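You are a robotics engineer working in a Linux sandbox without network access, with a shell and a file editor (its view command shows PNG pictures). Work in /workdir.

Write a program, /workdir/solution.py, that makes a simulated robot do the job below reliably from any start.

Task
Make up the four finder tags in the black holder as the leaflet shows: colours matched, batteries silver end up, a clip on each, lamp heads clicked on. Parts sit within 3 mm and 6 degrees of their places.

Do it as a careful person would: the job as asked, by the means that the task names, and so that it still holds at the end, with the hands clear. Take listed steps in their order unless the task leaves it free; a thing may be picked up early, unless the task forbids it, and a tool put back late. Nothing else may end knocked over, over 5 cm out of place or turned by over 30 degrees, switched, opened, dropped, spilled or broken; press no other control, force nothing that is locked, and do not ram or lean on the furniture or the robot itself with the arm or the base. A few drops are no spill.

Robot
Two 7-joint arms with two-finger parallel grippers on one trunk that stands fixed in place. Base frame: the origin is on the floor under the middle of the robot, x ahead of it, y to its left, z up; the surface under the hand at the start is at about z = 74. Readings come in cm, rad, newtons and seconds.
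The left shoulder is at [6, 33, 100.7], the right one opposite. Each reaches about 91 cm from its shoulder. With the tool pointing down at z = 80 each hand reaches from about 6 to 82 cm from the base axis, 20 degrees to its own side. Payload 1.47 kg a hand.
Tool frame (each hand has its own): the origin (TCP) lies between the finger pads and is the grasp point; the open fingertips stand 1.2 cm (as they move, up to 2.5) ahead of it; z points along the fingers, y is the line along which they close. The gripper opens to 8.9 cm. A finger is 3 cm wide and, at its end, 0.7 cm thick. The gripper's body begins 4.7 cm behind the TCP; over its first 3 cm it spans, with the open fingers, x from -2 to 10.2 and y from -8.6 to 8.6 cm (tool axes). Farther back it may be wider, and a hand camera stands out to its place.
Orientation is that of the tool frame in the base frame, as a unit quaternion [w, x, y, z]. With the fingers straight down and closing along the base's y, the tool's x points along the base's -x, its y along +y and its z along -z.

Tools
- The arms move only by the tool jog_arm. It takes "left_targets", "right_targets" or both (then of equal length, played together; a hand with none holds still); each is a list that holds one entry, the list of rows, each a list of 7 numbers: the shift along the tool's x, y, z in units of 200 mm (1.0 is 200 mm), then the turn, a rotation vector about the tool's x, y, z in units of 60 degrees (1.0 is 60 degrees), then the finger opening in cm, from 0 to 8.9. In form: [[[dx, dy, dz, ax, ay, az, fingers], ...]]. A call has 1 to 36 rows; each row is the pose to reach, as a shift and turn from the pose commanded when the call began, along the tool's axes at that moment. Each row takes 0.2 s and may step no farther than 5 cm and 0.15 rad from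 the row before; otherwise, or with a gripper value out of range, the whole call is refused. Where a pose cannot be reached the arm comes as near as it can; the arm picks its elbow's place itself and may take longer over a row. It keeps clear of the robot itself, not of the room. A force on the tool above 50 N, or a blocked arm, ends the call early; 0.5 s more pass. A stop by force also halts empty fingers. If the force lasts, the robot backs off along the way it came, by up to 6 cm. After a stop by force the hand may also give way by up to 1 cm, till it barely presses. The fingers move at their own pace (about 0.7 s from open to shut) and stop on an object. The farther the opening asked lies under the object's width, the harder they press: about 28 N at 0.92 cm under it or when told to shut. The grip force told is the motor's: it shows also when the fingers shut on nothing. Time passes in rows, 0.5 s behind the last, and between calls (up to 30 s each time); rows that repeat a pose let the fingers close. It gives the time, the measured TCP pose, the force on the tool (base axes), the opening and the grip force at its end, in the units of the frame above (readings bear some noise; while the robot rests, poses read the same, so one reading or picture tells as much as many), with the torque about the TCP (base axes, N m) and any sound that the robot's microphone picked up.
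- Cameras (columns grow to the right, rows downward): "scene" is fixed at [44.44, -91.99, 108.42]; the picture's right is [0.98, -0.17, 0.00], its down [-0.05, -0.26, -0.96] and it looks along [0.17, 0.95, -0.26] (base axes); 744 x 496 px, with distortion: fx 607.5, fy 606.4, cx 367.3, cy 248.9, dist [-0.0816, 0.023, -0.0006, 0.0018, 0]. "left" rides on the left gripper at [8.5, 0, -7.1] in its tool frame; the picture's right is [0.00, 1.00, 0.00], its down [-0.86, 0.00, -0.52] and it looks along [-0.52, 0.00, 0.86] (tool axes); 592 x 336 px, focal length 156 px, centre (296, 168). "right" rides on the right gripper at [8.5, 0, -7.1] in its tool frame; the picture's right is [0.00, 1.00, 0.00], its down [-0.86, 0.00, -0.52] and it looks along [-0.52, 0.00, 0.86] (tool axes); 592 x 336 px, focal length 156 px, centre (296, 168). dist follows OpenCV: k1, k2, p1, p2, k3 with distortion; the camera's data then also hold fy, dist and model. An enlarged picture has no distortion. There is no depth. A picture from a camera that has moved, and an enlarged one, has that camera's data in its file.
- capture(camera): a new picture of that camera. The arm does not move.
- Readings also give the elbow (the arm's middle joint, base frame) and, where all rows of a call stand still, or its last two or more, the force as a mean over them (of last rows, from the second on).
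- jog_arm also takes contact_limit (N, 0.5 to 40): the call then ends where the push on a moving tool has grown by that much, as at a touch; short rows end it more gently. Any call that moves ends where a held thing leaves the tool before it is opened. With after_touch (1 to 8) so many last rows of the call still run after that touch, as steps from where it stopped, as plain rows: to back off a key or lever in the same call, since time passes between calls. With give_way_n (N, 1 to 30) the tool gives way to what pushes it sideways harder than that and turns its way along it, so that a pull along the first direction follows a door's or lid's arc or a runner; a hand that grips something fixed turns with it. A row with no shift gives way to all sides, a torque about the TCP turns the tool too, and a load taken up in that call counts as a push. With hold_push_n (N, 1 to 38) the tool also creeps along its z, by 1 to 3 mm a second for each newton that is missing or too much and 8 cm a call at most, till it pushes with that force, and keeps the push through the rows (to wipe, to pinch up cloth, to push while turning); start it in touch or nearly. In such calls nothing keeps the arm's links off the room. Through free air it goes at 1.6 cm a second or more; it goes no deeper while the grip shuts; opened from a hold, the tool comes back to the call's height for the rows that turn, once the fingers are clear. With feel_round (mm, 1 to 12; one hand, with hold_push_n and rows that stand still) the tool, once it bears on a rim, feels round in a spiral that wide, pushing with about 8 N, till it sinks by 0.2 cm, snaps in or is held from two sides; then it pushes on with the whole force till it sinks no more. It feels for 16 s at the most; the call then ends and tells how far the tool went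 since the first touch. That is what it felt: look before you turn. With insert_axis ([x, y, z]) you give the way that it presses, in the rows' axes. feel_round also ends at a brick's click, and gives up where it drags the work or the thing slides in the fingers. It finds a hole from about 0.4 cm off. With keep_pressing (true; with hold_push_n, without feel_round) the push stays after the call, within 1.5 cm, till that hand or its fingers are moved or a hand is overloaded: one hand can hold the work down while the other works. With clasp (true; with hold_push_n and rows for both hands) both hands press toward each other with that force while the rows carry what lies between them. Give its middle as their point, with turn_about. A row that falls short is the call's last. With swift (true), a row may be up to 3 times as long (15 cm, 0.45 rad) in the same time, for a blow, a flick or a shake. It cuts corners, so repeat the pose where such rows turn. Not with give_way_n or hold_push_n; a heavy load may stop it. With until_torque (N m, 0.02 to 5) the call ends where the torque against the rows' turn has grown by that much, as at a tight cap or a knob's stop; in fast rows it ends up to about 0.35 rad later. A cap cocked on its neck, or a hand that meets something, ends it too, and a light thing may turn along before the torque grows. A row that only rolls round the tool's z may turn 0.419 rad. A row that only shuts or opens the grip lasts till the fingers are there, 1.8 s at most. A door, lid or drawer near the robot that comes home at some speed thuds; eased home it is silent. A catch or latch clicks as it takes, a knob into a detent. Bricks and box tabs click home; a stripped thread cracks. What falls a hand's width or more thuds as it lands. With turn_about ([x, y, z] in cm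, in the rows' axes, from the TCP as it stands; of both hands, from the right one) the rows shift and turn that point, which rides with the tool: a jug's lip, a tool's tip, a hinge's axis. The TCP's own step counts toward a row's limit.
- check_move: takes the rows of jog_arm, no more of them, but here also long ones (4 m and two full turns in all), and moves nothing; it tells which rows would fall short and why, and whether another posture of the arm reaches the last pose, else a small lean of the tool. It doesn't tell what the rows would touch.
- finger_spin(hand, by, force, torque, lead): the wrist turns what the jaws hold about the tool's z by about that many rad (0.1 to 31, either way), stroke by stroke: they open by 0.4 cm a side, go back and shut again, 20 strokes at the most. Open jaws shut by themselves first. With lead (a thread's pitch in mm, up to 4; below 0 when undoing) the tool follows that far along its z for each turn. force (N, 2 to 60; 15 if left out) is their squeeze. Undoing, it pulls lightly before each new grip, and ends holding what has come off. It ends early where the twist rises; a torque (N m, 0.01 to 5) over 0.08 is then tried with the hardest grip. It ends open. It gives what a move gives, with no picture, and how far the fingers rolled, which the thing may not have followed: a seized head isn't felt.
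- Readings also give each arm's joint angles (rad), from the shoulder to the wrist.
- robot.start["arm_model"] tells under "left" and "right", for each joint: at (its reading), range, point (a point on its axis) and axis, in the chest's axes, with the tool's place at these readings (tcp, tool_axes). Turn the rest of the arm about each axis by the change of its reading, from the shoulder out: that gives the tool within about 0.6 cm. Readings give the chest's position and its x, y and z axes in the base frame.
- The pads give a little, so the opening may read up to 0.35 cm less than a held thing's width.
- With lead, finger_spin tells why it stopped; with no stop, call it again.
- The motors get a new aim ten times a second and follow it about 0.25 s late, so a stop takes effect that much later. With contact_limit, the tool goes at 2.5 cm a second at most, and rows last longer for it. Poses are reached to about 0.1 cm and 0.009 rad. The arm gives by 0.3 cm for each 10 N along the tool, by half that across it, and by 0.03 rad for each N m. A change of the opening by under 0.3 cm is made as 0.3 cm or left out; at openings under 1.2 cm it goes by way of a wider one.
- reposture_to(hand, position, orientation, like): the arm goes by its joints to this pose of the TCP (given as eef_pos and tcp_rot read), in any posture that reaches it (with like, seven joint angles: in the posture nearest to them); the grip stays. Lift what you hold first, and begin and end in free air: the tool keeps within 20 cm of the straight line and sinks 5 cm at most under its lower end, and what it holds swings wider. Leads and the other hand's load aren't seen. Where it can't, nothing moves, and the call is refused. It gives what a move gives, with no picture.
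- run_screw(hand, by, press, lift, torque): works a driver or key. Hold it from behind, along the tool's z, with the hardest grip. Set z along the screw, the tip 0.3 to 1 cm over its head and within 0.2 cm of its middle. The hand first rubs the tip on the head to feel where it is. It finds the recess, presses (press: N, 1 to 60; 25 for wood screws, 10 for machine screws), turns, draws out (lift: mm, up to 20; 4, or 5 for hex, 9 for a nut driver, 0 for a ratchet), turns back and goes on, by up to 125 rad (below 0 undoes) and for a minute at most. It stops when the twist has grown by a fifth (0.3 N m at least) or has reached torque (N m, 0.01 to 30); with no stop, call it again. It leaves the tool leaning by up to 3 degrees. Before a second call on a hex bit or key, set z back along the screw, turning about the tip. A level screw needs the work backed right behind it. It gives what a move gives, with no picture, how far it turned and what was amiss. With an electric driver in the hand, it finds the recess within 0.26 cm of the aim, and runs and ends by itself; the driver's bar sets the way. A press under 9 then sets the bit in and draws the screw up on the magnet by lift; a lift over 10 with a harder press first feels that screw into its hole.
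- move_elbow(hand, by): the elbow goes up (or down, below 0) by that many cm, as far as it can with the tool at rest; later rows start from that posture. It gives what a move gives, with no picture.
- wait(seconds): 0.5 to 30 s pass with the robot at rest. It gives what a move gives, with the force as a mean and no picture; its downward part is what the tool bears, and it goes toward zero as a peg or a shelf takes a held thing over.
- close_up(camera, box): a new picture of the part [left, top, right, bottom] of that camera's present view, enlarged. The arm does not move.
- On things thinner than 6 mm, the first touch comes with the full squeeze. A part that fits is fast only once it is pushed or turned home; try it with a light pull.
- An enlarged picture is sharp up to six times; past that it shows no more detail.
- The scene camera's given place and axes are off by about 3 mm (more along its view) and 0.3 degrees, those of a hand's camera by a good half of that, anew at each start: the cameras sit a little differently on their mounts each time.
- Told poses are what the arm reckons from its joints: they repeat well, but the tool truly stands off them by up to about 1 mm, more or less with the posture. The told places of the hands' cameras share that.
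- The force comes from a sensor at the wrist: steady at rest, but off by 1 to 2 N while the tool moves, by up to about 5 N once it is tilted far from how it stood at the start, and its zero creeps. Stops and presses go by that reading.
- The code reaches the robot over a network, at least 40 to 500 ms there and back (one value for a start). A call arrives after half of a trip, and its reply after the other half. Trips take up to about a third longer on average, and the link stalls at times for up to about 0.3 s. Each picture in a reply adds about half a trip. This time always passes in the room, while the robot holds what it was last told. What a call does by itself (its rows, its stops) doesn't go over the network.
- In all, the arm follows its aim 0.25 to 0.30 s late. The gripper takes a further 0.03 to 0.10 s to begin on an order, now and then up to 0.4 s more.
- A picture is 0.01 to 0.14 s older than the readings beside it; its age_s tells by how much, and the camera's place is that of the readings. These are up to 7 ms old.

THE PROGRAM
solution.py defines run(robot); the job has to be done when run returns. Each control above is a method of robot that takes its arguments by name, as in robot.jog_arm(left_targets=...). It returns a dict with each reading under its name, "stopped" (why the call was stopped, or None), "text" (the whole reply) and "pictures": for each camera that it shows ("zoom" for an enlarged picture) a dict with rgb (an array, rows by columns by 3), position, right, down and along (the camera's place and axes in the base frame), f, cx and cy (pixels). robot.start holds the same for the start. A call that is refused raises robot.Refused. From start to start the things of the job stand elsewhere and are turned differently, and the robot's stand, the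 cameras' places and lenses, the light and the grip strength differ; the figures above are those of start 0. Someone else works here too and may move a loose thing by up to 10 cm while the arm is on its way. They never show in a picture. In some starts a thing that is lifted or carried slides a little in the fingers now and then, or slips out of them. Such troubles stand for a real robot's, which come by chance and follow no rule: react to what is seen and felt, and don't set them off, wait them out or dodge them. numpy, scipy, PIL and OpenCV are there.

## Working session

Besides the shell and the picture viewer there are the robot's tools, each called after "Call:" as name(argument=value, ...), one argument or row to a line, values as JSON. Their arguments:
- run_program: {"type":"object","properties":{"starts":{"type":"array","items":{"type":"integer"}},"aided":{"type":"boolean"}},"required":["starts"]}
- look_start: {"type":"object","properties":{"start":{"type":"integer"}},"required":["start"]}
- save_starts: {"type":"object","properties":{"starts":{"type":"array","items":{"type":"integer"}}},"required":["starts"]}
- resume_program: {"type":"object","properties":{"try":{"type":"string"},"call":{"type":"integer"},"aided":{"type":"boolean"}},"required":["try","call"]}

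Start 0 reads:
time: 0.0
left_eef_pos: [43.48, 15.94, 99.33]
left_tcp_rot: [0.0, -0.001, 1.0, 0.001]
left_contact_force: [0.0, 0.0, 0.0]
left_ft_torque: [0.0, 0.0, 0.0]
left_opening: 8.88
left_grip_force: 0.0
left_joint angles: [0.686, -0.215, -0.237, 2.185, -0.056, 1.166, -2.665]
left_elbow: [5.79, 34.78, 130.4]
right_eef_pos: [44.83, -22.1, 106.72]
right_tcp_rot: [0.0, 0.0, 1.0, 0.0]
right_contact_force: [0.0, 0.0, 0.0]
right_ft_torque: [0.0, 0.0, 0.0]
right_opening: 8.88
right_grip_force: 0.1
right_joint angles: [1.724, -0.728, -1.03, 1.977, -0.607, 1.592, -2.321]
right_elbow: [13.09, -49.59, 124.41]
chest position: [0.0, -0.01, 100.71]
chest axes: [[1.0, 0.0004, 0.0], [-0.0004, 1.0, 0.0], [0.0, 0.0, 1.0]]
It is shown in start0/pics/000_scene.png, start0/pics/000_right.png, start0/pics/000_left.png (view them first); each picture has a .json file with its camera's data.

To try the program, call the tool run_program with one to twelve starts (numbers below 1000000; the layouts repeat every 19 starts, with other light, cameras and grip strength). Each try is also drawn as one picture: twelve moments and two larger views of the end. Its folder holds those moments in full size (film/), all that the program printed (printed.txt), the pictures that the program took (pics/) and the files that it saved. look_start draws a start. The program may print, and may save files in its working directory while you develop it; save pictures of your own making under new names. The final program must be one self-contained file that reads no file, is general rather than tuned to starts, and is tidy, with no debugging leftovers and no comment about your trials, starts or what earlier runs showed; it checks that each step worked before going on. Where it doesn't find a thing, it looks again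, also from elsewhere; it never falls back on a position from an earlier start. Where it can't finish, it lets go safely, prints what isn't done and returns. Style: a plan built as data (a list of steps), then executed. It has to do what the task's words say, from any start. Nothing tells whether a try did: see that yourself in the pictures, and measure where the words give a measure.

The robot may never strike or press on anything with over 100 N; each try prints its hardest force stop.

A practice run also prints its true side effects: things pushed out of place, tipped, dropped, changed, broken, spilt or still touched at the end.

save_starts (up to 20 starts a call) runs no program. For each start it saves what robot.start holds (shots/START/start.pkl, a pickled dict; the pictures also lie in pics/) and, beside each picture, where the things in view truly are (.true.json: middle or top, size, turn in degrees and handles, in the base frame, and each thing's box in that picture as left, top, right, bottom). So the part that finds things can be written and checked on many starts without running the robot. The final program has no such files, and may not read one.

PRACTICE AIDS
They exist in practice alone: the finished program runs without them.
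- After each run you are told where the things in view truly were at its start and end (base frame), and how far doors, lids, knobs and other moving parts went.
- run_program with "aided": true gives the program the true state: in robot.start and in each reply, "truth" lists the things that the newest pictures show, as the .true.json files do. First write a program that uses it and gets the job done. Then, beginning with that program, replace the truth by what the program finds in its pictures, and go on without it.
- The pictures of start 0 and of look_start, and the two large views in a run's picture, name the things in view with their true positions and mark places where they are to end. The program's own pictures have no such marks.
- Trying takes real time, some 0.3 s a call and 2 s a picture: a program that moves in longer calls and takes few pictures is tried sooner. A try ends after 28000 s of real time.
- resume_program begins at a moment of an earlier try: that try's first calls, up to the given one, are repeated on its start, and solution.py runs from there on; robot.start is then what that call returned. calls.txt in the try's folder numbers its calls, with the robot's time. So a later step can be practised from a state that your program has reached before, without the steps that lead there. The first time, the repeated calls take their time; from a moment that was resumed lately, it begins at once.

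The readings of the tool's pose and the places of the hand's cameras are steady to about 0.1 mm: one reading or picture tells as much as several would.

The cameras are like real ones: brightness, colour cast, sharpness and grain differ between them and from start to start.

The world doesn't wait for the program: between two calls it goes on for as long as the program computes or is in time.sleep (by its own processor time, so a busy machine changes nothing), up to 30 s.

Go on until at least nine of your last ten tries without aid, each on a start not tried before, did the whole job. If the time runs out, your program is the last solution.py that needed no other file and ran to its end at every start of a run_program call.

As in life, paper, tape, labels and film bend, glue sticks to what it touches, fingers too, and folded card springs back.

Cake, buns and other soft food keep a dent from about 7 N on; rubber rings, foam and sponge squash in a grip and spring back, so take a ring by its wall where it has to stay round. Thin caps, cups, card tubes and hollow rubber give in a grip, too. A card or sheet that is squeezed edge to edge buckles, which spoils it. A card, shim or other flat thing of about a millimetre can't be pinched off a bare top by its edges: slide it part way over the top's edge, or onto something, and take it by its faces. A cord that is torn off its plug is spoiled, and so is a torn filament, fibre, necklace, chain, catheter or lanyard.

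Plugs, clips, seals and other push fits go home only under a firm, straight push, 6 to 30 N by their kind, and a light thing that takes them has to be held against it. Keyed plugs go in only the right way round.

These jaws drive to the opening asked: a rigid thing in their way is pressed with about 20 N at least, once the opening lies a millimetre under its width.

```bash
cd /workdir; ls -laR . | head -50; cat start0/pics/*.json; nproc; free -g; python3 --version
```

```text
.:
total 16
drwxr-xr-x  4 agent agent 4096 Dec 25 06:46 .
drwxr-xr-x 22 root  root  4096 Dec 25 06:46 ..
drwxr-xr-x  2 agent agent 4096 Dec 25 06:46 pics
drwxr-xr-x  3 agent agent 4096 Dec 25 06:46 start0

./pics:
total 8
drwxr-xr-x 2 agent agent 4096 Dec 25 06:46 .
drwxr-xr-x 4 agent agent 4096 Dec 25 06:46 ..

./start0:
total 12
drwxr-xr-x 3 agent agent 4096 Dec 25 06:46 .
drwxr-xr-x 4 agent agent 4096 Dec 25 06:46 ..
drwxr-xr-x 2 agent agent 4096 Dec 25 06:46 pics

./start0/pics:
total 1052
drwxr-xr-x 2 agent agent   4096 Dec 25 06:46 .
drwxr-xr-x 3 agent agent   4096 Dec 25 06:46 ..
-rw-r--r-- 1 agent agent    191 Jan  1  1970 000_left.json
-rw-r--r-- 1 agent agent 261158 Jan  1  1970 000_left.png
-rw-r--r-- 1 agent agent    192 Jan  1  1970 000_right.json
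-rw-r--r-- 1 agent agent 261745 Jan  1  1970 000_right.png
-rw-r--r-- 1 agent agent    274 Jan  1  1970 000_scene.json
-rw-r--r-- 1 agent agent 531866 Jan  1  1970 000_scene.png
{"position": [34.91, 15.91, 106.34], "right": [-0.0022, 1.0, 0.002], "down": [0.8561, 0.0008, 0.5167], "along": [0.5167, 0.0029, -0.8561], "f": 156.0, "cx": 296.0, "cy": 168.0, "age_s": 0.04}{"position": [36.29, -22.14, 113.84], "right": [0.0, 1.0, -0.0001], "down": [0.8563, 0.0001, 0.5165], "along": [0.5165, -0.0001, -0.8563], "f": 156.0, "cx": 296.0, "cy": 168.0, "age_s": 0.039}{"position": [44.44, -91.99, 108.42], "right": [0.9849, -0.1732, 0.0], "down": [-0.0458, -0.2606, -0.9643], "along": [0.167, 0.9498, -0.2646], "f": 607.5, "cx": 367.3, "cy": 248.9, "fy": 606.4, "dist": [-0.0816, 0.023, -0.0006, 0.0018, 0], "model": "radial", "age_s": 0.115}2
               total        used        free      shared  buff/cache   available
Mem:               3           0           3           0           0           3
Swap:              0           0           0
Python 3.13.15
```

View /workdir/start0/pics/000_scene.png

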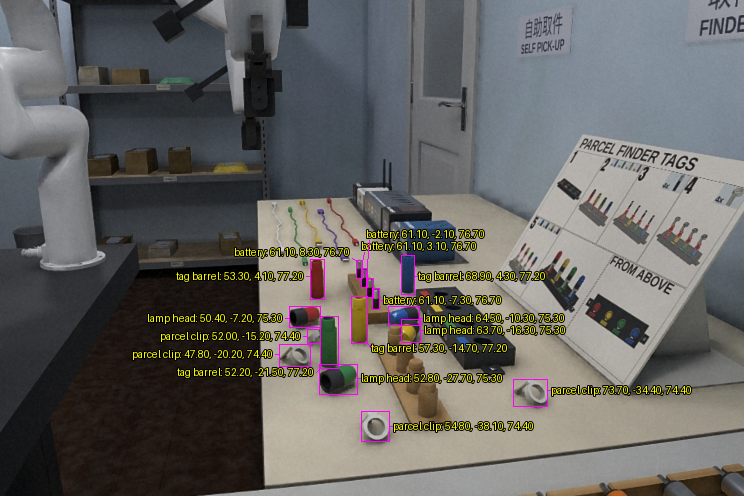

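View /workdir/start0/pics/000_right.png

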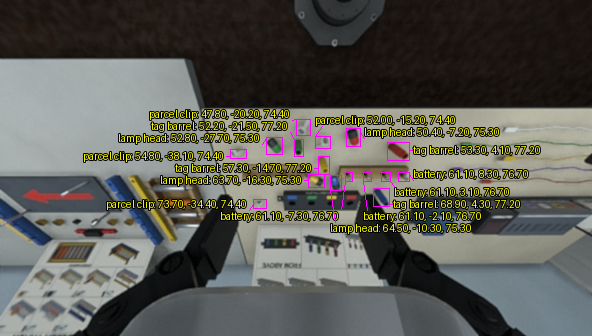

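View /workdir/start0/pics/000_left.png

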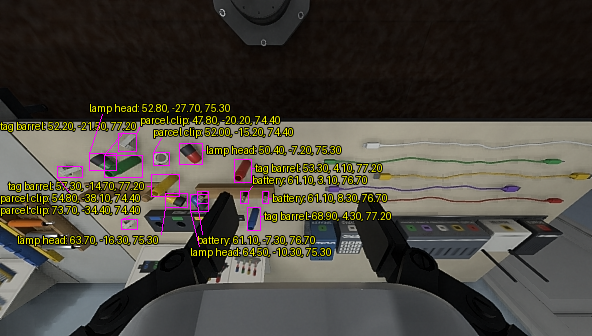

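Call:
save_starts(
  starts=[0,1,2,3,4,5,6,7,8,9,10,11,12,13,14,15,16,17,18],
)

```text
shots/0: start.pkl, pics/000_scene.true.json, pics/000_right.true.json, pics/000_left.true.json
shots/1: start.pkl, pics/000_scene.true.json, pics/000_right.true.json, pics/000_left.true.json
shots/2: start.pkl, pics/000_scene.true.json, pics/000_right.true.json, pics/000_left.true.json
shots/3: start.pkl, pics/000_scene.true.json, pics/000_right.true.json, pics/000_left.true.json
shots/4: start.pkl, pics/000_scene.true.json, pics/000_right.true.json, pics/000_left.true.json
shots/5: start.pkl, pics/000_scene.true.json, pics/000_right.true.json, pics/000_left.true.json
shots/6: start.pkl, pics/000_scene.true.json, pics/000_right.true.json, pics/000_left.true.json
shots/7: start.pkl, pics/000_scene.true.json, pics/000_right.true.json, pics/000_left.true.json
shots/8: start.pkl, pics/000_scene.true.json, pics/000_right.true.json, pics/000_left.true.json
shots/9: start.pkl, pics/000_scene.true.json, pics/000_right.true.json, pics/000_left.true.json
shots/10: start.pkl, pics/000_scene.true.json, pics/000_right.true.json, pics/000_left.true.json
shots/11: start.pkl, pics/000_scene.true.json, pics/000_right.true.json, pics/000_left.true.json
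shots/12: start.pkl, pics/000_scene.true.json, pics/000_right.true.json, pics/000_left.true.json
shots/13: start.pkl, pics/000_scene.true.json, pics/000_right.true.json, pics/000_left.true.json
shots/14: start.pkl, pics/000_scene.true.json, pics/000_right.true.json, pics/000_left.true.json
shots/15: start.pkl, pics/000_scene.true.json, pics/000_right.true.json, pics/000_left.true.json
shots/16: start.pkl, pics/000_scene.true.json, pics/000_right.true.json, pics/000_left.true.json
shots/17: start.pkl, pics/000_scene.true.json, pics/000_right.true.json, pics/000_left.true.json
shots/18: start.pkl, pics/000_scene.true.json, pics/000_right.true.json, pics/000_left.true.json
```

```bash
cd /workdir; cat > solution.py <<'EOF'
import numpy as np
from PIL import Image
def run(robot):
    print({k:v for k,v in robot.start.items() if k not in('pictures',)})
    for i,box in enumerate([[490,130,744,380],[560,130,660,230],[640,140,744,250],[500,200,620,320],[570,240,690,370],[260,230,560,450],[380,270,520,380],[270,290,400,400],[340,250,440,340]]):
        r=robot.close_up(camera='scene',box=box)
        print(r['text'])
        print({k:(v if k!='rgb' else v.shape) for k,v in r['pictures']['zoom'].items()})
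        Image.fromarray(r['pictures']['zoom']['rgb']).save(f'z{i}.png')
EOF
```

```text
(no output)
```

Call:
run_program(
  starts=[0],
  aided=true,
)

```text
start 0: the program ran to its end; ended at 6 s after 9 calls; force stops 0; side effects: none; picture: runs/002_start0/film.png
truly, at the start (base frame, cm): tag barrel middle [53.3, 4.1, 77.2], turned -170.0 degrees; battery middle [61.1, 8.3, 76.7], turned -90.0 degrees; parcel clip middle [52.0, -15.2, 74.4], turned 47.0 degrees; tag barrel middle [57.3, -14.7, 77.2], turned 84.0 degrees; battery middle [61.1, 3.1, 76.7], turned -90.0 degrees; parcel clip middle [54.8, -38.1, 74.4], turned -170.0 degrees; tag barrel middle [52.2, -21.5, 77.2], turned 20.0 degrees; battery middle [61.1, -2.1, 76.7], turned -90.0 degrees; parcel clip middle [73.7, -34.4, 74.4], turned -156.0 degrees; tag barrel middle [68.9, 4.3, 77.2], turned -70.0 degrees; battery middle [61.1, -7.3, 76.7], turned -90.0 degrees; parcel clip middle [47.8, -20.2, 74.4], turned -129.0 degrees; lamp head middle [50.4, -7.2, 75.3], turned 26.0 degrees; lamp head middle [63.7, -16.3, 75.3], turned -120.0 degrees; lamp head middle [52.8, -27.7, 75.3], turned 33.0 degrees; lamp head middle [64.5, -10.3, 75.3], turned -158.0 degrees
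truly, at the end (base frame, cm): tag barrel middle [53.3, 4.1, 77.2], turned -170.0 degrees; battery middle [61.1, 8.3, 76.7], turned -90.0 degrees; parcel clip middle [52.0, -15.2, 74.4], turned 47.0 degrees; tag barrel middle [57.3, -14.7, 77.2], turned 84.0 degrees; battery middle [61.1, 3.1, 76.7], turned -90.0 degrees; parcel clip middle [54.8, -38.1, 74.4], turned -170.0 degrees; tag barrel middle [52.2, -21.5, 77.2], turned 20.0 degrees; battery middle [61.1, -2.1, 76.7], turned -90.0 degrees; parcel clip middle [73.7, -34.4, 74.4], turned -156.0 degrees; tag barrel middle [68.9, 4.3, 77.2], turned -70.0 degrees; battery middle [61.1, -7.3, 76.7], turned -90.0 degrees; parcel clip middle [47.8, -20.2, 74.4], turned -129.0 degrees; lamp head middle [50.4, -7.2, 75.3], turned 26.0 degrees; lamp head middle [63.7, -16.3, 75.3], turned -120.0 degrees; lamp head middle [52.8, -27.7, 75.3], turned 33.0 degrees; lamp head middle [64.5, -10.3, 75.3], turned -158.0 degrees
: 1177.2, 'cx': -22.5, 'cy': 237.4, 'age_s': 0.115, 'rgb': (500, 744, 3)}
4.89 times; it has an f, cx and cy of its own
{'position': array([ 44.44, -91.99, 108.42]), 'right': array([ 0.9849, -0.1732,  0.    ]), 'down': array([-0.0458, -0.2606, -0.9643]), 'along': array([ 0.167 ,  0.9498, -0.2646]), 'f': 2971.3, 'cx': -831.2, 'cy': 593.2, 'age_s': 0.108, 'rgb': (500, 744, 3)}
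4.41 times; it has an f, cx and cy of its own
{'position': array([ 44.44, -91.99, 108.42]), 'right': array([ 0.9849, -0.1732,  0.    ]), 'down': array([-0.0458, -0.2606, -0.9643]), 'along': array([ 0.167 ,  0.9498, -0.2646]), 'f': 2678.9, 'cx': -1000.1, 'cy': 494.6, 'age_s': 0.102, 'rgb': (500, 744, 3)}
4.11 times; it has an f, cx and cy of its own
{'position': array([ 44.44, -91.99, 108.42]), 'right': array([ 0.9849, -0.1732,  0.    ]), 'down': array([-0.0458, -0.2606, -0.9643]), 'along': array([ 0.167 ,  0.9498, -0.2646]), 'f': 2495.2, 'cx': -426.9, 'cy': 203.3, 'age_s': 0.085, 'rgb': (500, 744, 3)}
3.75 times; it has an f, cx and cy of its own
{'position': array([ 44.44, -91.99, 108.42]), 'right': array([ 0.9849, -0.1732,  0.    ]), 'down': array([-0.0458, -0.2606, -0.9643]), 'along': array([ 0.167 ,  0.9498, -0.2646]), 'f': 2279.8, 'cx': -630.3, 'cy': 33.5, 'age_s': 0.119, 'rgb': (500, 744, 3)}
2.24 times; it has an f, cx and cy of its own
{'position': array([ 44.44, -91.99, 108.42]), 'right': array([ 0.9849, -0.1732,  0.    ]), 'down': array([-0.0458, -0.2606, -0.9643]), 'along': array([ 0.167 ,  0.9498, -0.2646]), 'f': 1357.8, 'cx': 274.9, 'cy': 42.4, 'age_s': 0.115, 'rgb': (500, 744, 3)}
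4.49 times; it has an f, cx and cy of its own
{'position': array([ 44.44, -91.99, 108.42]), 'right': array([ 0.9849, -0.1732,  0.    ]), 'down': array([-0.0458, -0.2606, -0.9643]), 'along': array([ 0.167 ,  0.9498, -0.2646]), 'f': 2730.2, 'cx': -2.3, 'cy': -95.1, 'age_s': 0.109, 'rgb': (500, 744, 3)}
4.49 times; it has an f, cx and cy of its own
{'position': array([ 44.44, -91.99, 108.42]), 'right': array([ 0.9849, -0.1732,  0.    ]), 'down': array([-0.0458, -0.2606, -0.9643]), 'along': array([ 0.167 ,  0.9498, -0.2646]), 'f': 2726.0, 'cx': 518.6, 'cy': -184.8, 'age_s': 0.085, 'rgb': (500, 744, 3)}
5.53 times; it has an f, cx and cy of its own
{'position': array([ 44.44, -91.99, 108.42]), 'right': array([ 0.9849, -0.1732,  0.    ]), 'down': array([-0.0458, -0.2606, -0.9643]), 'along': array([ 0.167 ,  0.9498, -0.2646]), 'f': 3360.6, 'cx': 246.0, 'cy': -6.2, 'age_s': 0.109, 'rgb': (500, 744, 3)}
```

```bash
cd /workdir; ls -R runs | head -60; head -c 7000 runs/002_start0/printed.txt; cat shots/0/pics/000_scene.true.json
```

```text
runs:
002_start0

runs/002_start0:
calls.txt
film
film.png
pics
printed.txt
solution.py
z0.png
z1.png
z2.png
z3.png
z4.png
z5.png
z6.png
z7.png
z8.png

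runs/002_start0/film:
00_0s.png
01_0s.png
02_0s.png
03_6s.png
04_6s.png
05_6s.png
06_6s.png
07_6s.png
08_6s.png
09_6s.png
10_6s.png
11_6s.png

runs/002_start0/pics:
000_left.json
000_left.png
000_right.json
000_right.png
000_scene.json
000_scene.png
001_zoom.json
001_zoom.png
002_zoom.json
002_zoom.png
003_zoom.json
003_zoom.png
004_zoom.json
004_zoom.png
005_zoom.json
005_zoom.png
006_zoom.json
006_zoom.png
007_zoom.json
007_zoom.png
008_zoom.json
008_zoom.png
009_zoom.json
009_zoom.png
{'stopped': None, 'text': 'time: 0.0\nleft_eef_pos: [43.48, 15.94, 99.33]\nleft_tcp_rot: [0.0, -0.001, 1.0, 0.001]\nleft_contact_force: [0.0, 0.0, 0.0]\nleft_ft_torque: [0.0, 0.0, 0.0]\nleft_opening: 8.88\nleft_grip_force: 0.0\nleft_joint angles: [0.686, -0.215, -0.237, 2.185, -0.056, 1.166, -2.665]\nleft_elbow: [5.79, 34.78, 130.4]\nright_eef_pos: [44.83, -22.1, 106.72]\nright_tcp_rot: [0.0, 0.0, 1.0, 0.0]\nright_contact_force: [0.0, 0.0, 0.0]\nright_ft_torque: [0.0, 0.0, 0.0]\nright_opening: 8.88\nright_grip_force: 0.1\nright_joint angles: [1.724, -0.728, -1.03, 1.977, -0.607, 1.592, -2.321]\nright_elbow: [13.09, -49.59, 124.41]\nchest position: [0.0, -0.01, 100.71]\nchest axes: [[1.0, 0.0004, 0.0], [-0.0004, 1.0, 0.0], [0.0, 0.0, 1.0]]', 'time': 0.0, 'left_eef_pos': [43.48, 15.94, 99.33], 'left_tcp_rot': [0.0, -0.001, 1.0, 0.001], 'left_contact_force': [0.0, 0.0, 0.0], 'left_ft_torque': [0.0, 0.0, 0.0], 'left_opening': 8.88, 'left_grip_force': 0.0, 'left_joint angles': [0.686, -0.215, -0.237, 2.185, -0.056, 1.166, -2.665], 'left_elbow': [5.79, 34.78, 130.4], 'right_eef_pos': [44.83, -22.1, 106.72], 'right_tcp_rot': [0.0, 0.0, 1.0, 0.0], 'right_contact_force': [0.0, 0.0, 0.0], 'right_ft_torque': [0.0, 0.0, 0.0], 'right_opening': 8.88, 'right_grip_force': 0.1, 'right_joint angles': [1.724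, -0.728, -1.03, 1.977, -0.607, 1.592, -2.321], 'right_elbow': [13.09, -49.59, 124.41], 'chest position': [0.0, -0.01, 100.71], 'chest axes': [[1.0, 0.0004, 0.0], [-0.0004, 1.0, 0.0], [0.0, 0.0, 1.0]], 'truth': [{'name': 'tag barrel', 'centre': [53.3, 4.1, 77.2], 'size': [2.2, 2.2, 6.4], 'yaw': -170.0, 'tilt': 0, 'foot_top_z': [74.0, 80.4]}, {'name': 'battery', 'centre': [61.1, 8.3, 76.7], 'size': [1.0, 1.0, 4.4], 'yaw': -90.0, 'tilt': 0, 'foot_top_z': [74.5, 78.9]}, {'name': 'parcel clip', 'centre': [52.0, -15.2, 74.4], 'size': [2.6, 2.9, 3.1], 'yaw': 47.0, 'tilt': 42, 'foot_top_z': [72.2, 76.5]}, {'name': 'tag barrel', 'centre': [57.3, -14.7, 77.2], 'size': [2.2, 2.2, 6.4], 'yaw': 84.0, 'tilt': 0, 'foot_top_z': [74.0, 80.4]}, {'name': 'battery', 'centre': [61.1, 3.1, 76.7], 'size': [1.0, 1.0, 4.4], 'yaw': -90.0, 'tilt': 0, 'foot_top_z': [74.5, 78.9]}, {'name': 'parcel clip', 'centre': [54.8, -38.1, 74.4], 'size': [2.6, 2.9, 3.1], 'yaw': -170.0, 'tilt': 42, 'foot_top_z': [72.2, 76.5]}, {'name': 'tag barrel', 'centre': [52.2, -21.5, 77.2], 'size': [2.2, 2.2, 6.4], 'yaw': 20.0, 'tilt': 0, 'foot_top_z': [74.0, 80.4]}, {'name': 'battery', 'centre': [61.1, -2.1, 76.7], 'size': [1.0, 1.0, 4.4], 'yaw': -90.0, 'tilt': 0, 'foot_top_z': [74.5, 78.9]}, {'name': 'parcel clip', 'centre': [73.7, -34.4, 74.4], 'size': [2.6, 2.9, 3.1], 'yaw': -156.0, 'tilt': 42, 'foot_top_z': [72.2, 76.5]}, {'name': 'tag barrel', 'centre': [68.9, 4.3, 77.2], 'size': [2.2, 2.2, 6.4], 'yaw': -70.0, 'tilt': 0, 'foot_top_z': [74.0, 80.4]}, {'name': 'battery', 'centre': [61.1, -7.3, 76.7], 'size': [1.0, 1.0, 4.4], 'yaw': -90.0, 'tilt': 0, 'foot_top_z': [74.5, 78.9]}, {'name': 'parcel clip', 'centre': [47.8, -20.2, 74.4], 'size': [2.6, 2.9, 3.1], 'yaw': -129.0, 'tilt': 42, 'foot_top_z': [72.2, 76.5]}, {'name':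 'lamp head', 'centre': [50.4, -7.2, 75.3], 'size': [2.6, 2.6, 4.2], 'yaw': 26.0, 'tilt': 92, 'foot_top_z': [73.9, 76.6]}, {'name': 'lamp head', 'centre': [63.7, -16.3, 75.3], 'size': [2.6, 2.6, 4.2], 'yaw': -120.0, 'tilt': 92, 'foot_top_z': [73.9, 76.6]}, {'name': 'lamp head', 'centre': [52.8, -27.7, 75.3], 'size': [2.6, 2.6, 4.2], 'yaw': 33.0, 'tilt': 92, 'foot_top_z': [73.9, 76.6]}, {'name': 'lamp head', 'centre': [64.5, -10.3, 75.3], 'size': [2.6, 2.6, 4.2], 'yaw': -158.0, 'tilt': 92, 'foot_top_z': [73.9, 76.6]}], 'arm_model': {'left': {'at': [0.68574, -0.21468, -0.23806, 2.18585, -0.05603, 1.16588, -2.66512], 'range': [[-3.05433, 3.05433], [-2.02458, 2.05949], [-3.05433, 3.05433], [-0.05236, 3.15905], [-3.05433, 3.05433], [-1.65806, 3.10669], [-3.05433, 3.05433]], 'point': [[6.0, 33.0, 0.0], [6.0, 33.0, 0.0], [1.17, 36.95, 28.63], [5.81, 34.75, 29.71], [36.71, 19.36, 23.3], [36.71, 19.36, 23.3], [43.47, 15.89, 13.6]], 'axis': [[0.0, 0.0, -1.0], [0.6332, 0.774, 0.0], [0.1648, -0.1349, -0.9771], [0.437, 0.898, -0.0502], [-0.8173, 0.4198, 0.3948], [0.4574, 0.8893, 0.0012], [0.0002, -0.0014, 1.0]], 'slides': [False, False, False, False, False, False, False], 'tcp': [43.47, 15.91, -1.38], 'tool_axes': [[-1.0, -0.0015, 0.0002], [-0.0015, 1.0, 0.0014], [-0.0002, 0.0014, -1.0]]}, 'right': {'at': [1.72491, -0.72833, -1.02887, 1.97798, -0.60685, 1.59104, -2.32199], 'range': [[-3.05433, 3.05433], [-2.02458, 2.05949], [-3.05433, 3.05433], [-0.05236, 3.15905], [-3.05433, 3.05433], [-1.65806, 3.10669], [-3.05433, 3.05433]], 'point': [[6.0, -33.0, 0.0], [6.0, -33.0, 0.0], [8.99, -52.27, 21.87], [13.13, -49.59, 23.67], [39.65, -27.68, 30.71], [39.65, -27.68, 30.71], [44.84, -22.13, 21.0]], 'axis': [[0.0, 0.0, 1.0], [-0.9881, -0.1535, 0.0], [0.1022, -0.6578, 0.7463], [-0.6078, 0.5526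, 0.5703], [0.6826, 0.7305, 0.0197], [-0.7306, 0.6828, 0.0002], [-0.0005, -0.0003, -1.0]], 'slides': [False, False, False, False, False, False, False], 'tcp': [44.83, -22.13, 6.02], 'tool_axes': [[-1.0, 0.0003, 0.0005], [0.0003, 1.0, -0.0003], [-0.0005, -0.0003, -1.0]]}}}
1.94 times; it has an f, cx and cy of its own
{'position': array([ 44.44, -91.99, 108.42]), 'right': array([ 0.9849, -0.1732,  0.    ]), 'down': array([-0.0458, -0.2606, -0.9643]), 'along': array([ 0.167 ,  0.9498, -0.2646]), 'f': 1177.2, 'cx': -22.5, 'cy': 237.4, 'age_s': 0.115, 'rgb': (500, 744, 3)}
4.89 times; it has an f, cx and cy of its own
{'position': array([ 44.44, -91.99, 108.42]), 'right': array([ 0.9849, -0.1732,  0.    ]), 'down': array([-0.0458, -0.2606, -0.9643]), 'along': array([ 0.167 ,  0.9498, -0.2646]), 'f': 2971.3, 'cx': -831.2, 'cy': 593.2, 'age_s': 0.108, 'rgb': (500, 744, 3)}
4.41 times; it has an f, cx and cy of its own
{'position': array([ 44.44, -91.99, 108.42]), 'right': array([ 0.9849, -0.1732,  0.    ]), 'down': array([-0.0458, -0.2606, -0.9643]), 'along': array([ 0.167 ,  0.9498, -0.2646]), 'f': 2678.9, 'cx': -1000.1, 'cy': 494.6, 'age_s': 0.102, 'rgb': (500, 744, 3)}
4.11 times; it has an f, cx and cy of its own
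{'position': array([ 44.44, -91.99, 108.42]), 'right': array([ 0.9849, -0.1732,  0.    ]), 'down': array([-0.0458, -0.2606, -0.9643]), 'along': array([ 0.167 ,  0.9498, -0.2646]), 'f': 2495.2, 'cx': -426.9, 'cy': 203.3, 'age_s': 0.085, 'rgb': (500, 744, 3)}
3.75 times; it has an f, cx and cy of its own
{'position': array([ 44.44, -91.99, 108.42]), 'right': array([ 0.9849, -0.1732,  0.    ]), 'down': array([-0.0458, -0.2606, -0.9643]), 'along': array([ 0.167 ,  0.9498, -0.2646]), 'f': 2279.8, 'cx': -630.3, 'cy': 33.5, 'age_s': 0.119, 'rgb': (500, 744, 3)}
2.24 times; it has an f, cx and cy of its own
{'position': array([ 44.44, -91.99, 108.42]), 'right': array([ 0.9849, -0.1732,  0.    ]), 'down': array([-0.0458, -0.2606, -0.9643]), 'along': array([ 0.167 ,  0.9498, -0.2646]), 'f': 1357.8, 'cx': 274.9, 'cy': 42.4, 'age_s': 0.115, 'rgb': (500, {"time_s": 0.0, "things": [{"name": "tag barrel", "centre": [53.3, 4.1, 77.2], "size": [2.2, 2.2, 6.4], "yaw": -170.0, "tilt": 0, "foot_top_z": [74.0, 80.4], "box": [310, 259, 324, 299]}, {"name": "battery", "centre": [61.1, 8.3, 76.7], "size": [1.0, 1.0, 4.4], "yaw": -90.0, "tilt": 0, "foot_top_z": [74.5, 78.9], "box": [356, 260, 362, 278]}, {"name": "parcel clip", "centre": [52.0, -15.2, 74.4], "size": [2.6, 2.9, 3.1], "yaw": 47.0, "tilt": 42, "foot_top_z": [72.2, 76.5], "box": [307, 329, 320, 343]}, {"name": "tag barrel", "centre": [57.3, -14.7, 77.2], "size": [2.2, 2.2, 6.4], "yaw": 84.0, "tilt": 0, "foot_top_z": [74.0, 80.4], "box": [351, 296, 367, 343]}, {"name": "battery", "centre": [61.1, 3.1, 76.7], "size": [1.0, 1.0, 4.4], "yaw": -90.0, "tilt": 0, "foot_top_z": [74.5, 78.9], "box": [361, 268, 367, 287]}, {"name": "parcel clip", "centre": [54.8, -38.1, 74.4], "size": [2.6, 2.9, 3.1], "yaw": -170.0, "tilt": 42, "foot_top_z":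 [72.2, 76.5], "box": [361, 411, 389, 441]}, {"name": "tag barrel", "centre": [52.2, -21.5, 77.2], "size": [2.2, 2.2, 6.4], "yaw": 20.0, "tilt": 0, "foot_top_z": [74.0, 80.4], "box": [320, 316, 338, 368]}, {"name": "battery", "centre": [61.1, -2.1, 76.7], "size": [1.0, 1.0, 4.4], "yaw": -90.0, "tilt": 0, "foot_top_z": [74.5, 78.9], "box": [366, 278, 373, 297]}, {"name": "parcel clip", "centre": [73.7, -34.4, 74.4], "size": [2.6, 2.9, 3.1], "yaw": -156.0, "tilt": 42, "foot_top_z": [72.2, 76.5], "box": [513, 379, 547, 406]}, {"name": "tag barrel", "centre": [68.9, 4.3, 77.2], "size": [2.2, 2.2, 6.4], "yaw": -70.0, "tilt": 0, "foot_top_z": [74.0, 80.4], "box": [401, 255, 414, 294]}, {"name": "battery", "centre": [61.1, -7.3, 76.7], "size": [1.0, 1.0, 4.4], "yaw": -90.0, "tilt": 0, "foot_top_z": [74.5, 78.9], "box": [372, 288, 379, 309]}, {"name": "parcel clip", "centre": [47.8, -20.2, 74.4], "size": [2.6, 2.9, 3.1], "yaw": -129.0, "tilt": 42, "foot_top_z": [72.2, 76.5], "box": [279, 344, 310, 366]}, {"name": "lamp head", "centre": [50.4, -7.2, 75.3], "size": [2.6, 2.6, 4.2], "yaw": 26.0, "tilt": 92, "foot_top_z": [73.9, 76.6], "box": [289, 306, 320, 327]}, {"name": "lamp head", "centre": [63.7, -16.3, 75.3], "size": [2.6, 2.6, 4.2], "yaw": -120.0, "tilt": 92, "foot_top_z": [73.9, 76.6], "box": [401, 319, 420, 342]}, {"name": "lamp head", "centre": [52.8, -27.7, 75.3], "size": [2.6, 2.6, 4.2], "yaw": 33.0, "tilt": 92, "foot_top_z": [73.9, 76.6], "box": [319, 364, 357, 394]}, {"name": "lamp head", "centre": [64.5, -10.3, 75.3], "size": [2.6, 2.6, 4.2], "yaw": -158.0, "tilt": 92, "foot_top_z": [73.9, 76.6], "box": [388, 306, 419, 325]}]}
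```

View /workdir/runs/002_start0/z0.png

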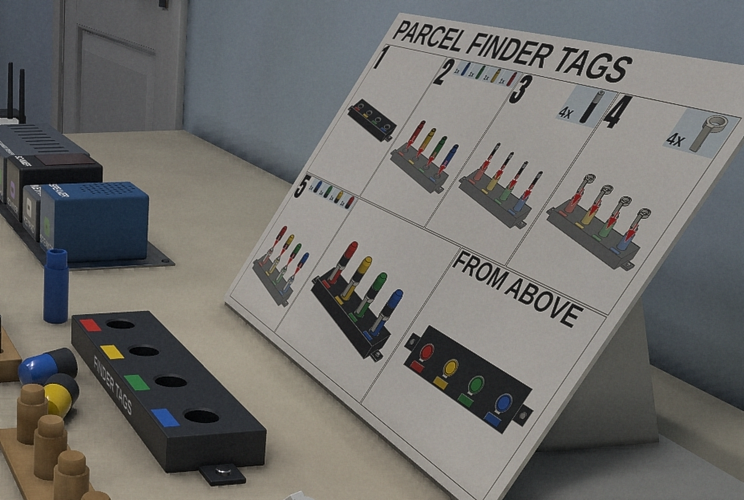

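View /workdir/runs/002_start0/z1.png

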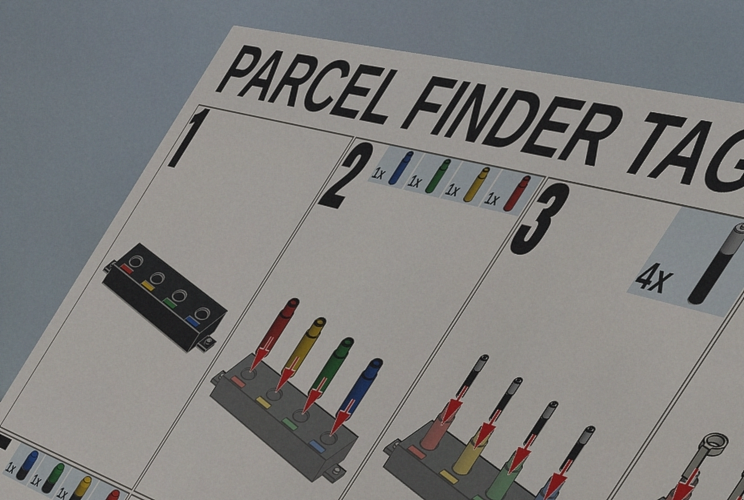

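View /workdir/runs/002_start0/z2.png

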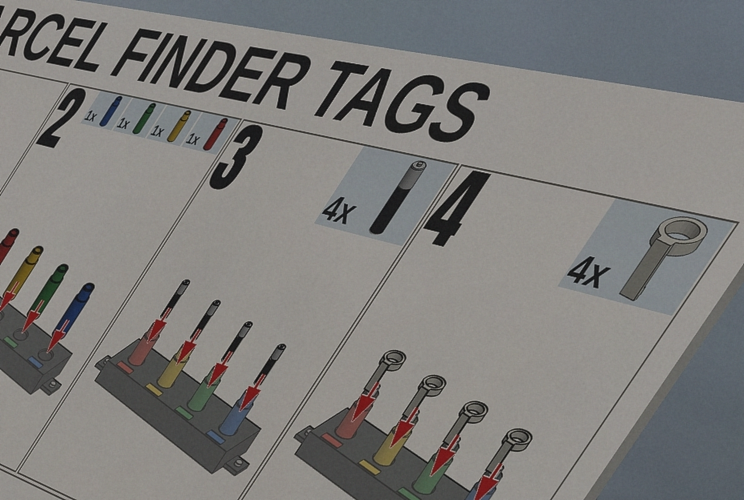

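View /workdir/runs/002_start0/z3.png

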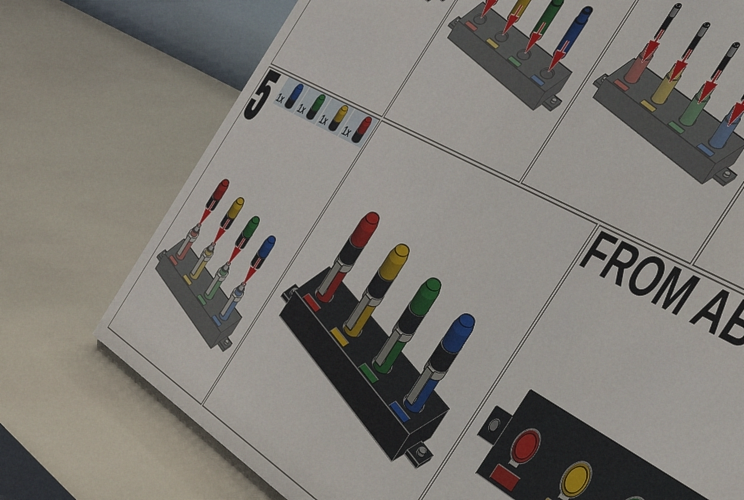

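View /workdir/runs/002_start0/z4.png

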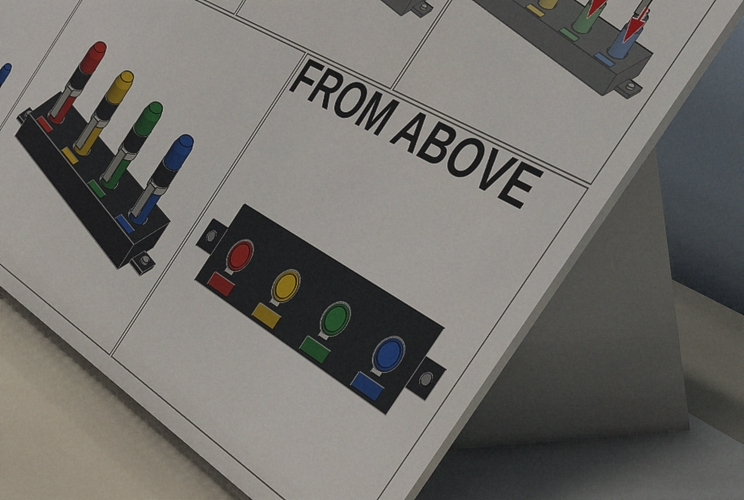

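View /workdir/runs/002_start0/z5.png

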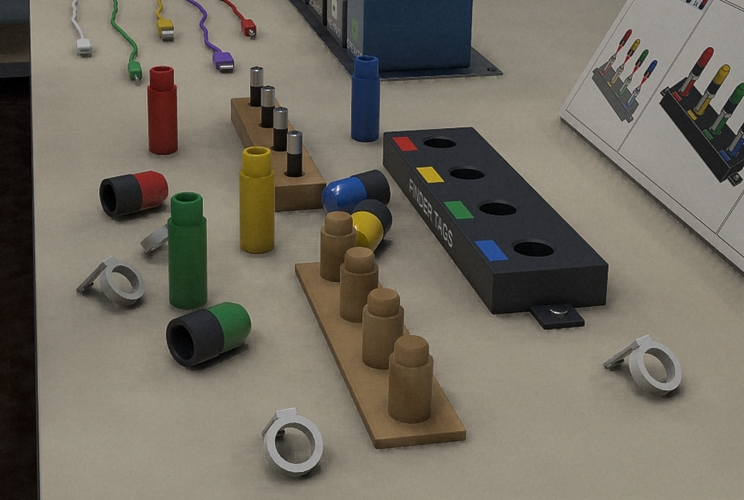

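View /workdir/runs/002_start0/z6.png

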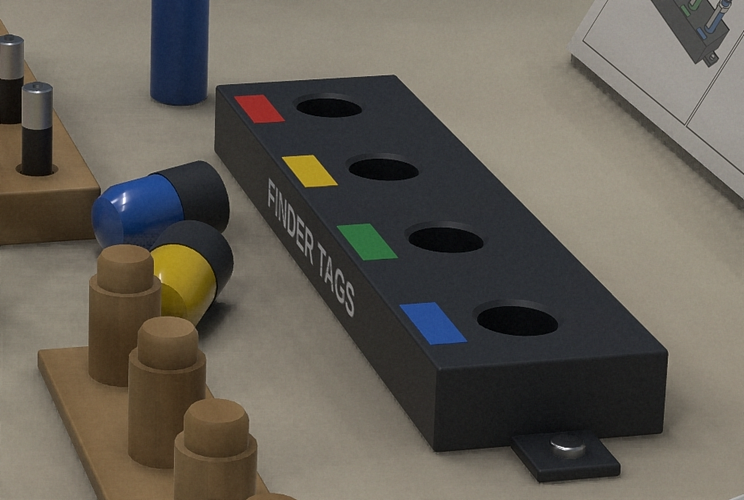

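View /workdir/runs/002_start0/z7.png

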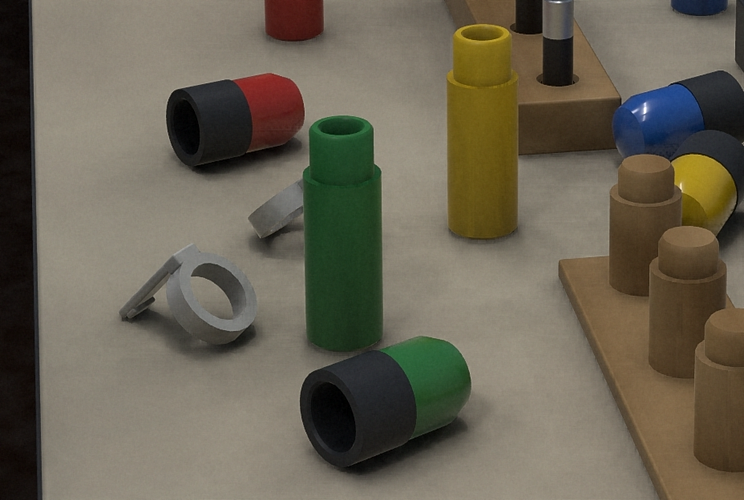

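View /workdir/runs/002_start0/z8.png

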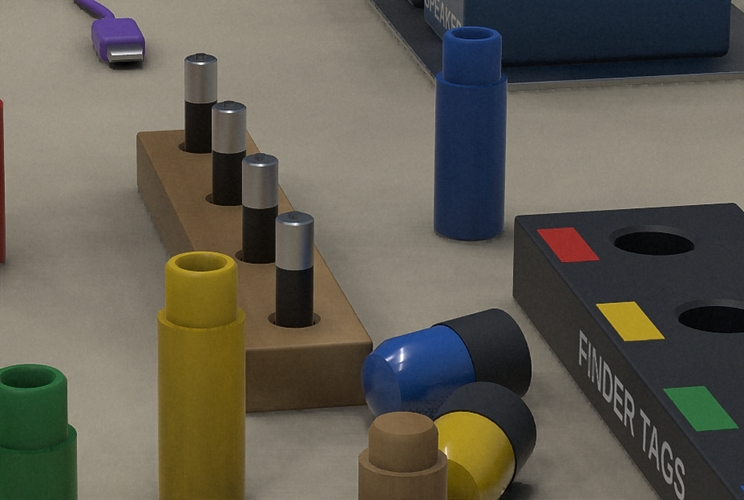

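View /workdir/runs/002_start0/film.png

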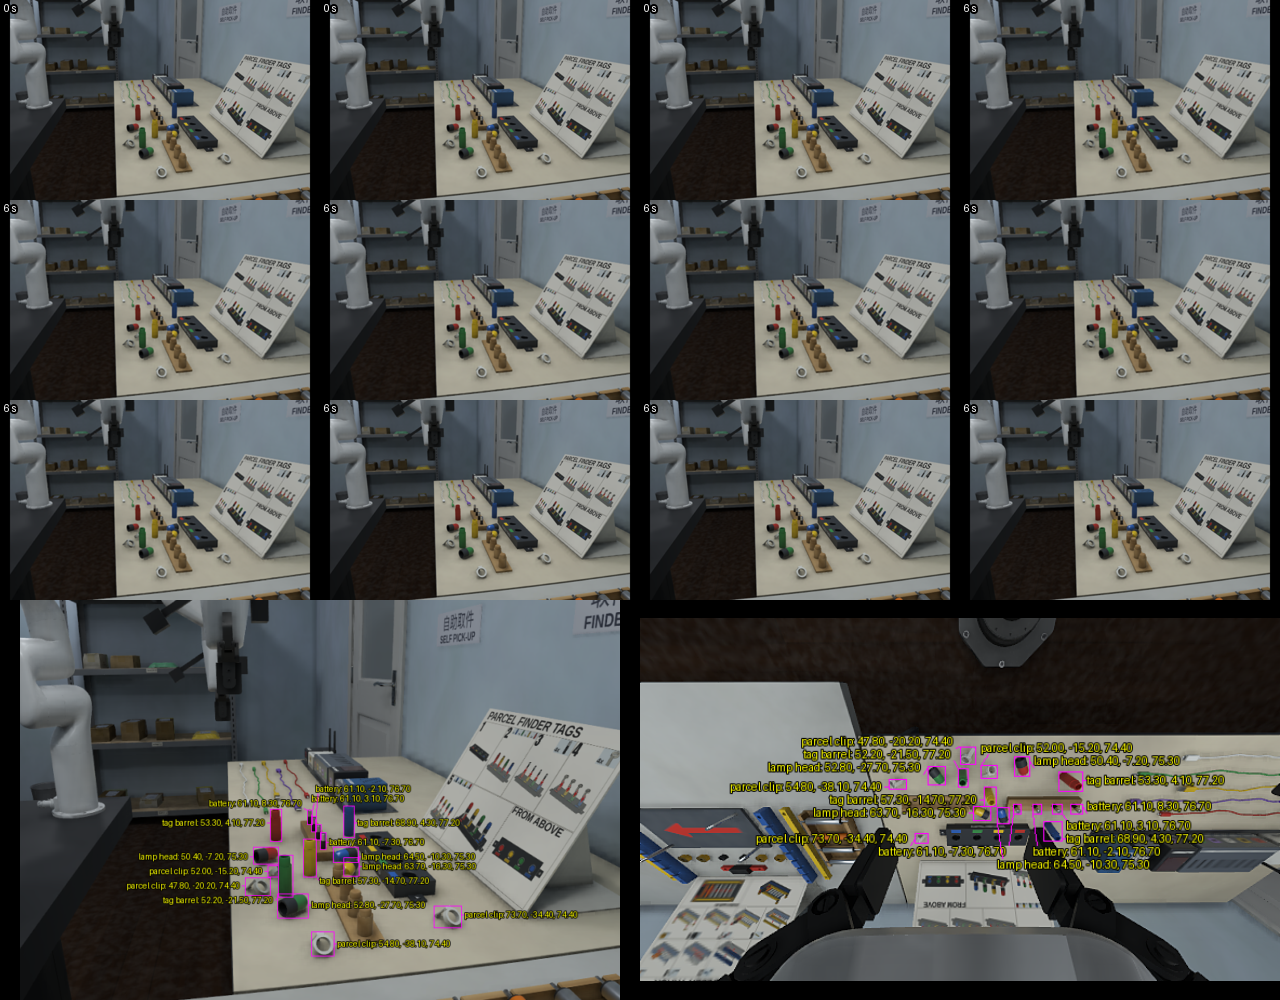

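```bash
cd /workdir; mkdir -p tmp; cat > tmp/m.py <<'EOF'
from PIL import Image, ImageDraw
import pickle,json
for k,rng in enumerate([range(0,6),range(6,12),range(12,19)]):
    W=Image.new('RGB',(744*2,400*4 if k==2 else 400*3))
    for j,s in enumerate(rng):
        st=pickle.load(open(f'shots/{s}/start.pkl','rb'))
        im=Image.fromarray(st['pictures']['scene']['rgb']).crop((0,96,744,496))
        ImageDraw.Draw(im).text((5,5),str(s),fill=(255,255,0))
        W.paste(im,((j%2)*744,(j//2)*400))
        p=st['pictures']['scene']
        print(s,p['position'],p['along'],p['f'],st['left_eef_pos'],st['right_eef_pos'],st['chest position'],st['pictures']['left']['f'])
    W.save(f'tmp/m{k}.png')
EOF
python3 tmp/m.py
```

```text
0 [ 44.44 -91.99 108.42] [ 0.167   0.9498 -0.2646] 607.5 [43.48, 15.94, 99.33] [44.83, -22.1, 106.72] [0.0, -0.01, 100.71] 156.0
1 [ 47.71  83.59 106.28] [ 0.1195 -0.97   -0.2116] 618.3 [40.86, 21.76, 109.28] [42.6, -18.01, 103.21] [0.0, 0.01, 100.69] 156.0
2 [ -4.53 110.15 123.85] [ 0.4727 -0.8347 -0.2826] 618.3 [42.1, 19.15, 103.11] [48.74, -24.49, 99.3] [-0.02, 0.03, 100.69] 156.0
3 [   3.53 -124.29  121.29] [ 0.3733  0.8847 -0.2792] 618.3 [46.25, 1.86, 99.23] [36.75, -28.12, 108.37] [0.01, -0.02, 100.7] 156.0
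4 [ 24.46  71.45 118.4 ] [ 0.2557 -0.9004 -0.3521] 618.3 [44.06, 14.13, 99.22] [42.1, -19.26, 104.01] [-0.0, 0.02, 100.69] 156.0
5 [ -4.3  106.15 121.47] [ 0.4312 -0.8574 -0.2809] 618.3 [42.53, 18.21, 102.56] [43.35, -16.25, 106.32] [0.02, -0.0, 100.68] 156.0
6 [ 41.11 -82.22 106.04] [ 0.0278  0.9769 -0.2118] 618.3 [40.15, 22.99, 109.28] [45.24, -9.87, 101.39] [-0.01, -0.0, 100.71] 156.0
7 [ 16.71 -71.68 112.42] [ 0.4461  0.8459 -0.2924] 618.3 [41.7, 20.0, 107.82] [42.8, -17.64, 104.64] [-0.0, 0.02, 100.7] 156.0
8 [  24.41 -112.6   137.17] [ 0.1869  0.8858 -0.4247] 618.3 [43.55, 15.65, 99.67] [49.42, -20.08, 98.7] [0.0, 0.01, 100.71] 156.0
9 [  9.42  76.38 107.99] [ 0.4344 -0.8717 -0.2268] 618.3 [40.21, 22.9, 104.23] [42.37, -18.64, 107.64] [-0.0, 0.01, 100.72] 156.0
10 [  38.64 -118.12  124.22] [ 0.0618  0.9498 -0.3066] 618.3 [46.46, 28.25, 101.4] [42.37, -18.6, 101.95] [-0.01, 0.02, 100.69] 156.0
11 [ 28.13 -89.91 105.63] [ 0.164   0.9648 -0.2056] 618.3 [43.8, 14.9, 104.38] [36.78, -13.56, 108.93] [-0.0, 0.0, 100.7] 156.0
12 [ 16.57 -82.3  111.43] [ 0.3164  0.896  -0.3116] 581.2 [43.3, 16.3, 103.53] [42.02, -19.47, 104.91] [-0.01, 0.01, 100.69] 156.0
13 [ 20.21 -65.09 106.83] [ 0.3424  0.8958 -0.2834] 618.3 [45.05, 32.64, 105.94] [52.83, -5.71, 102.57] [0.01, 0.0, 100.71] 156.0
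14 [ -22.43 -107.31  125.79] [ 0.5647  0.7545 -0.3345] 618.3 [44.28, 13.36, 98.67] [46.68, -19.56, 98.66] [-0.01, -0.0, 100.7] 156.0
15 [ 36.72 101.79 135.77] [ 0.0554 -0.9132 -0.4038] 618.3 [43.93, 14.53, 101.28] [48.35, -25.2, 101.87] [-0.0, 0.01, 100.72] 156.0
16 [  2.57 -71.66 112.73] [ 0.5122  0.7997 -0.3133] 604.9 [39.2, 24.53, 109.22] [38.47, -7.4, 108.41] [-0.01, 0.01, 100.68] 156.0
17 [ 46.46 -97.44 112.57] [-0.1024  0.9481 -0.3012] 558.9 [38.51, 7.14, 106.53] [43.23, -31.28, 104.98] [0.01, 0.01, 100.71] 156.0
18 [ 15.31 100.07 108.96] [ 0.2945 -0.9427 -0.1569] 618.3 [44.72, 12.02, 100.07] [43.03, -31.6, 105.24] [-0.01, 0.01, 100.72] 156.0
```

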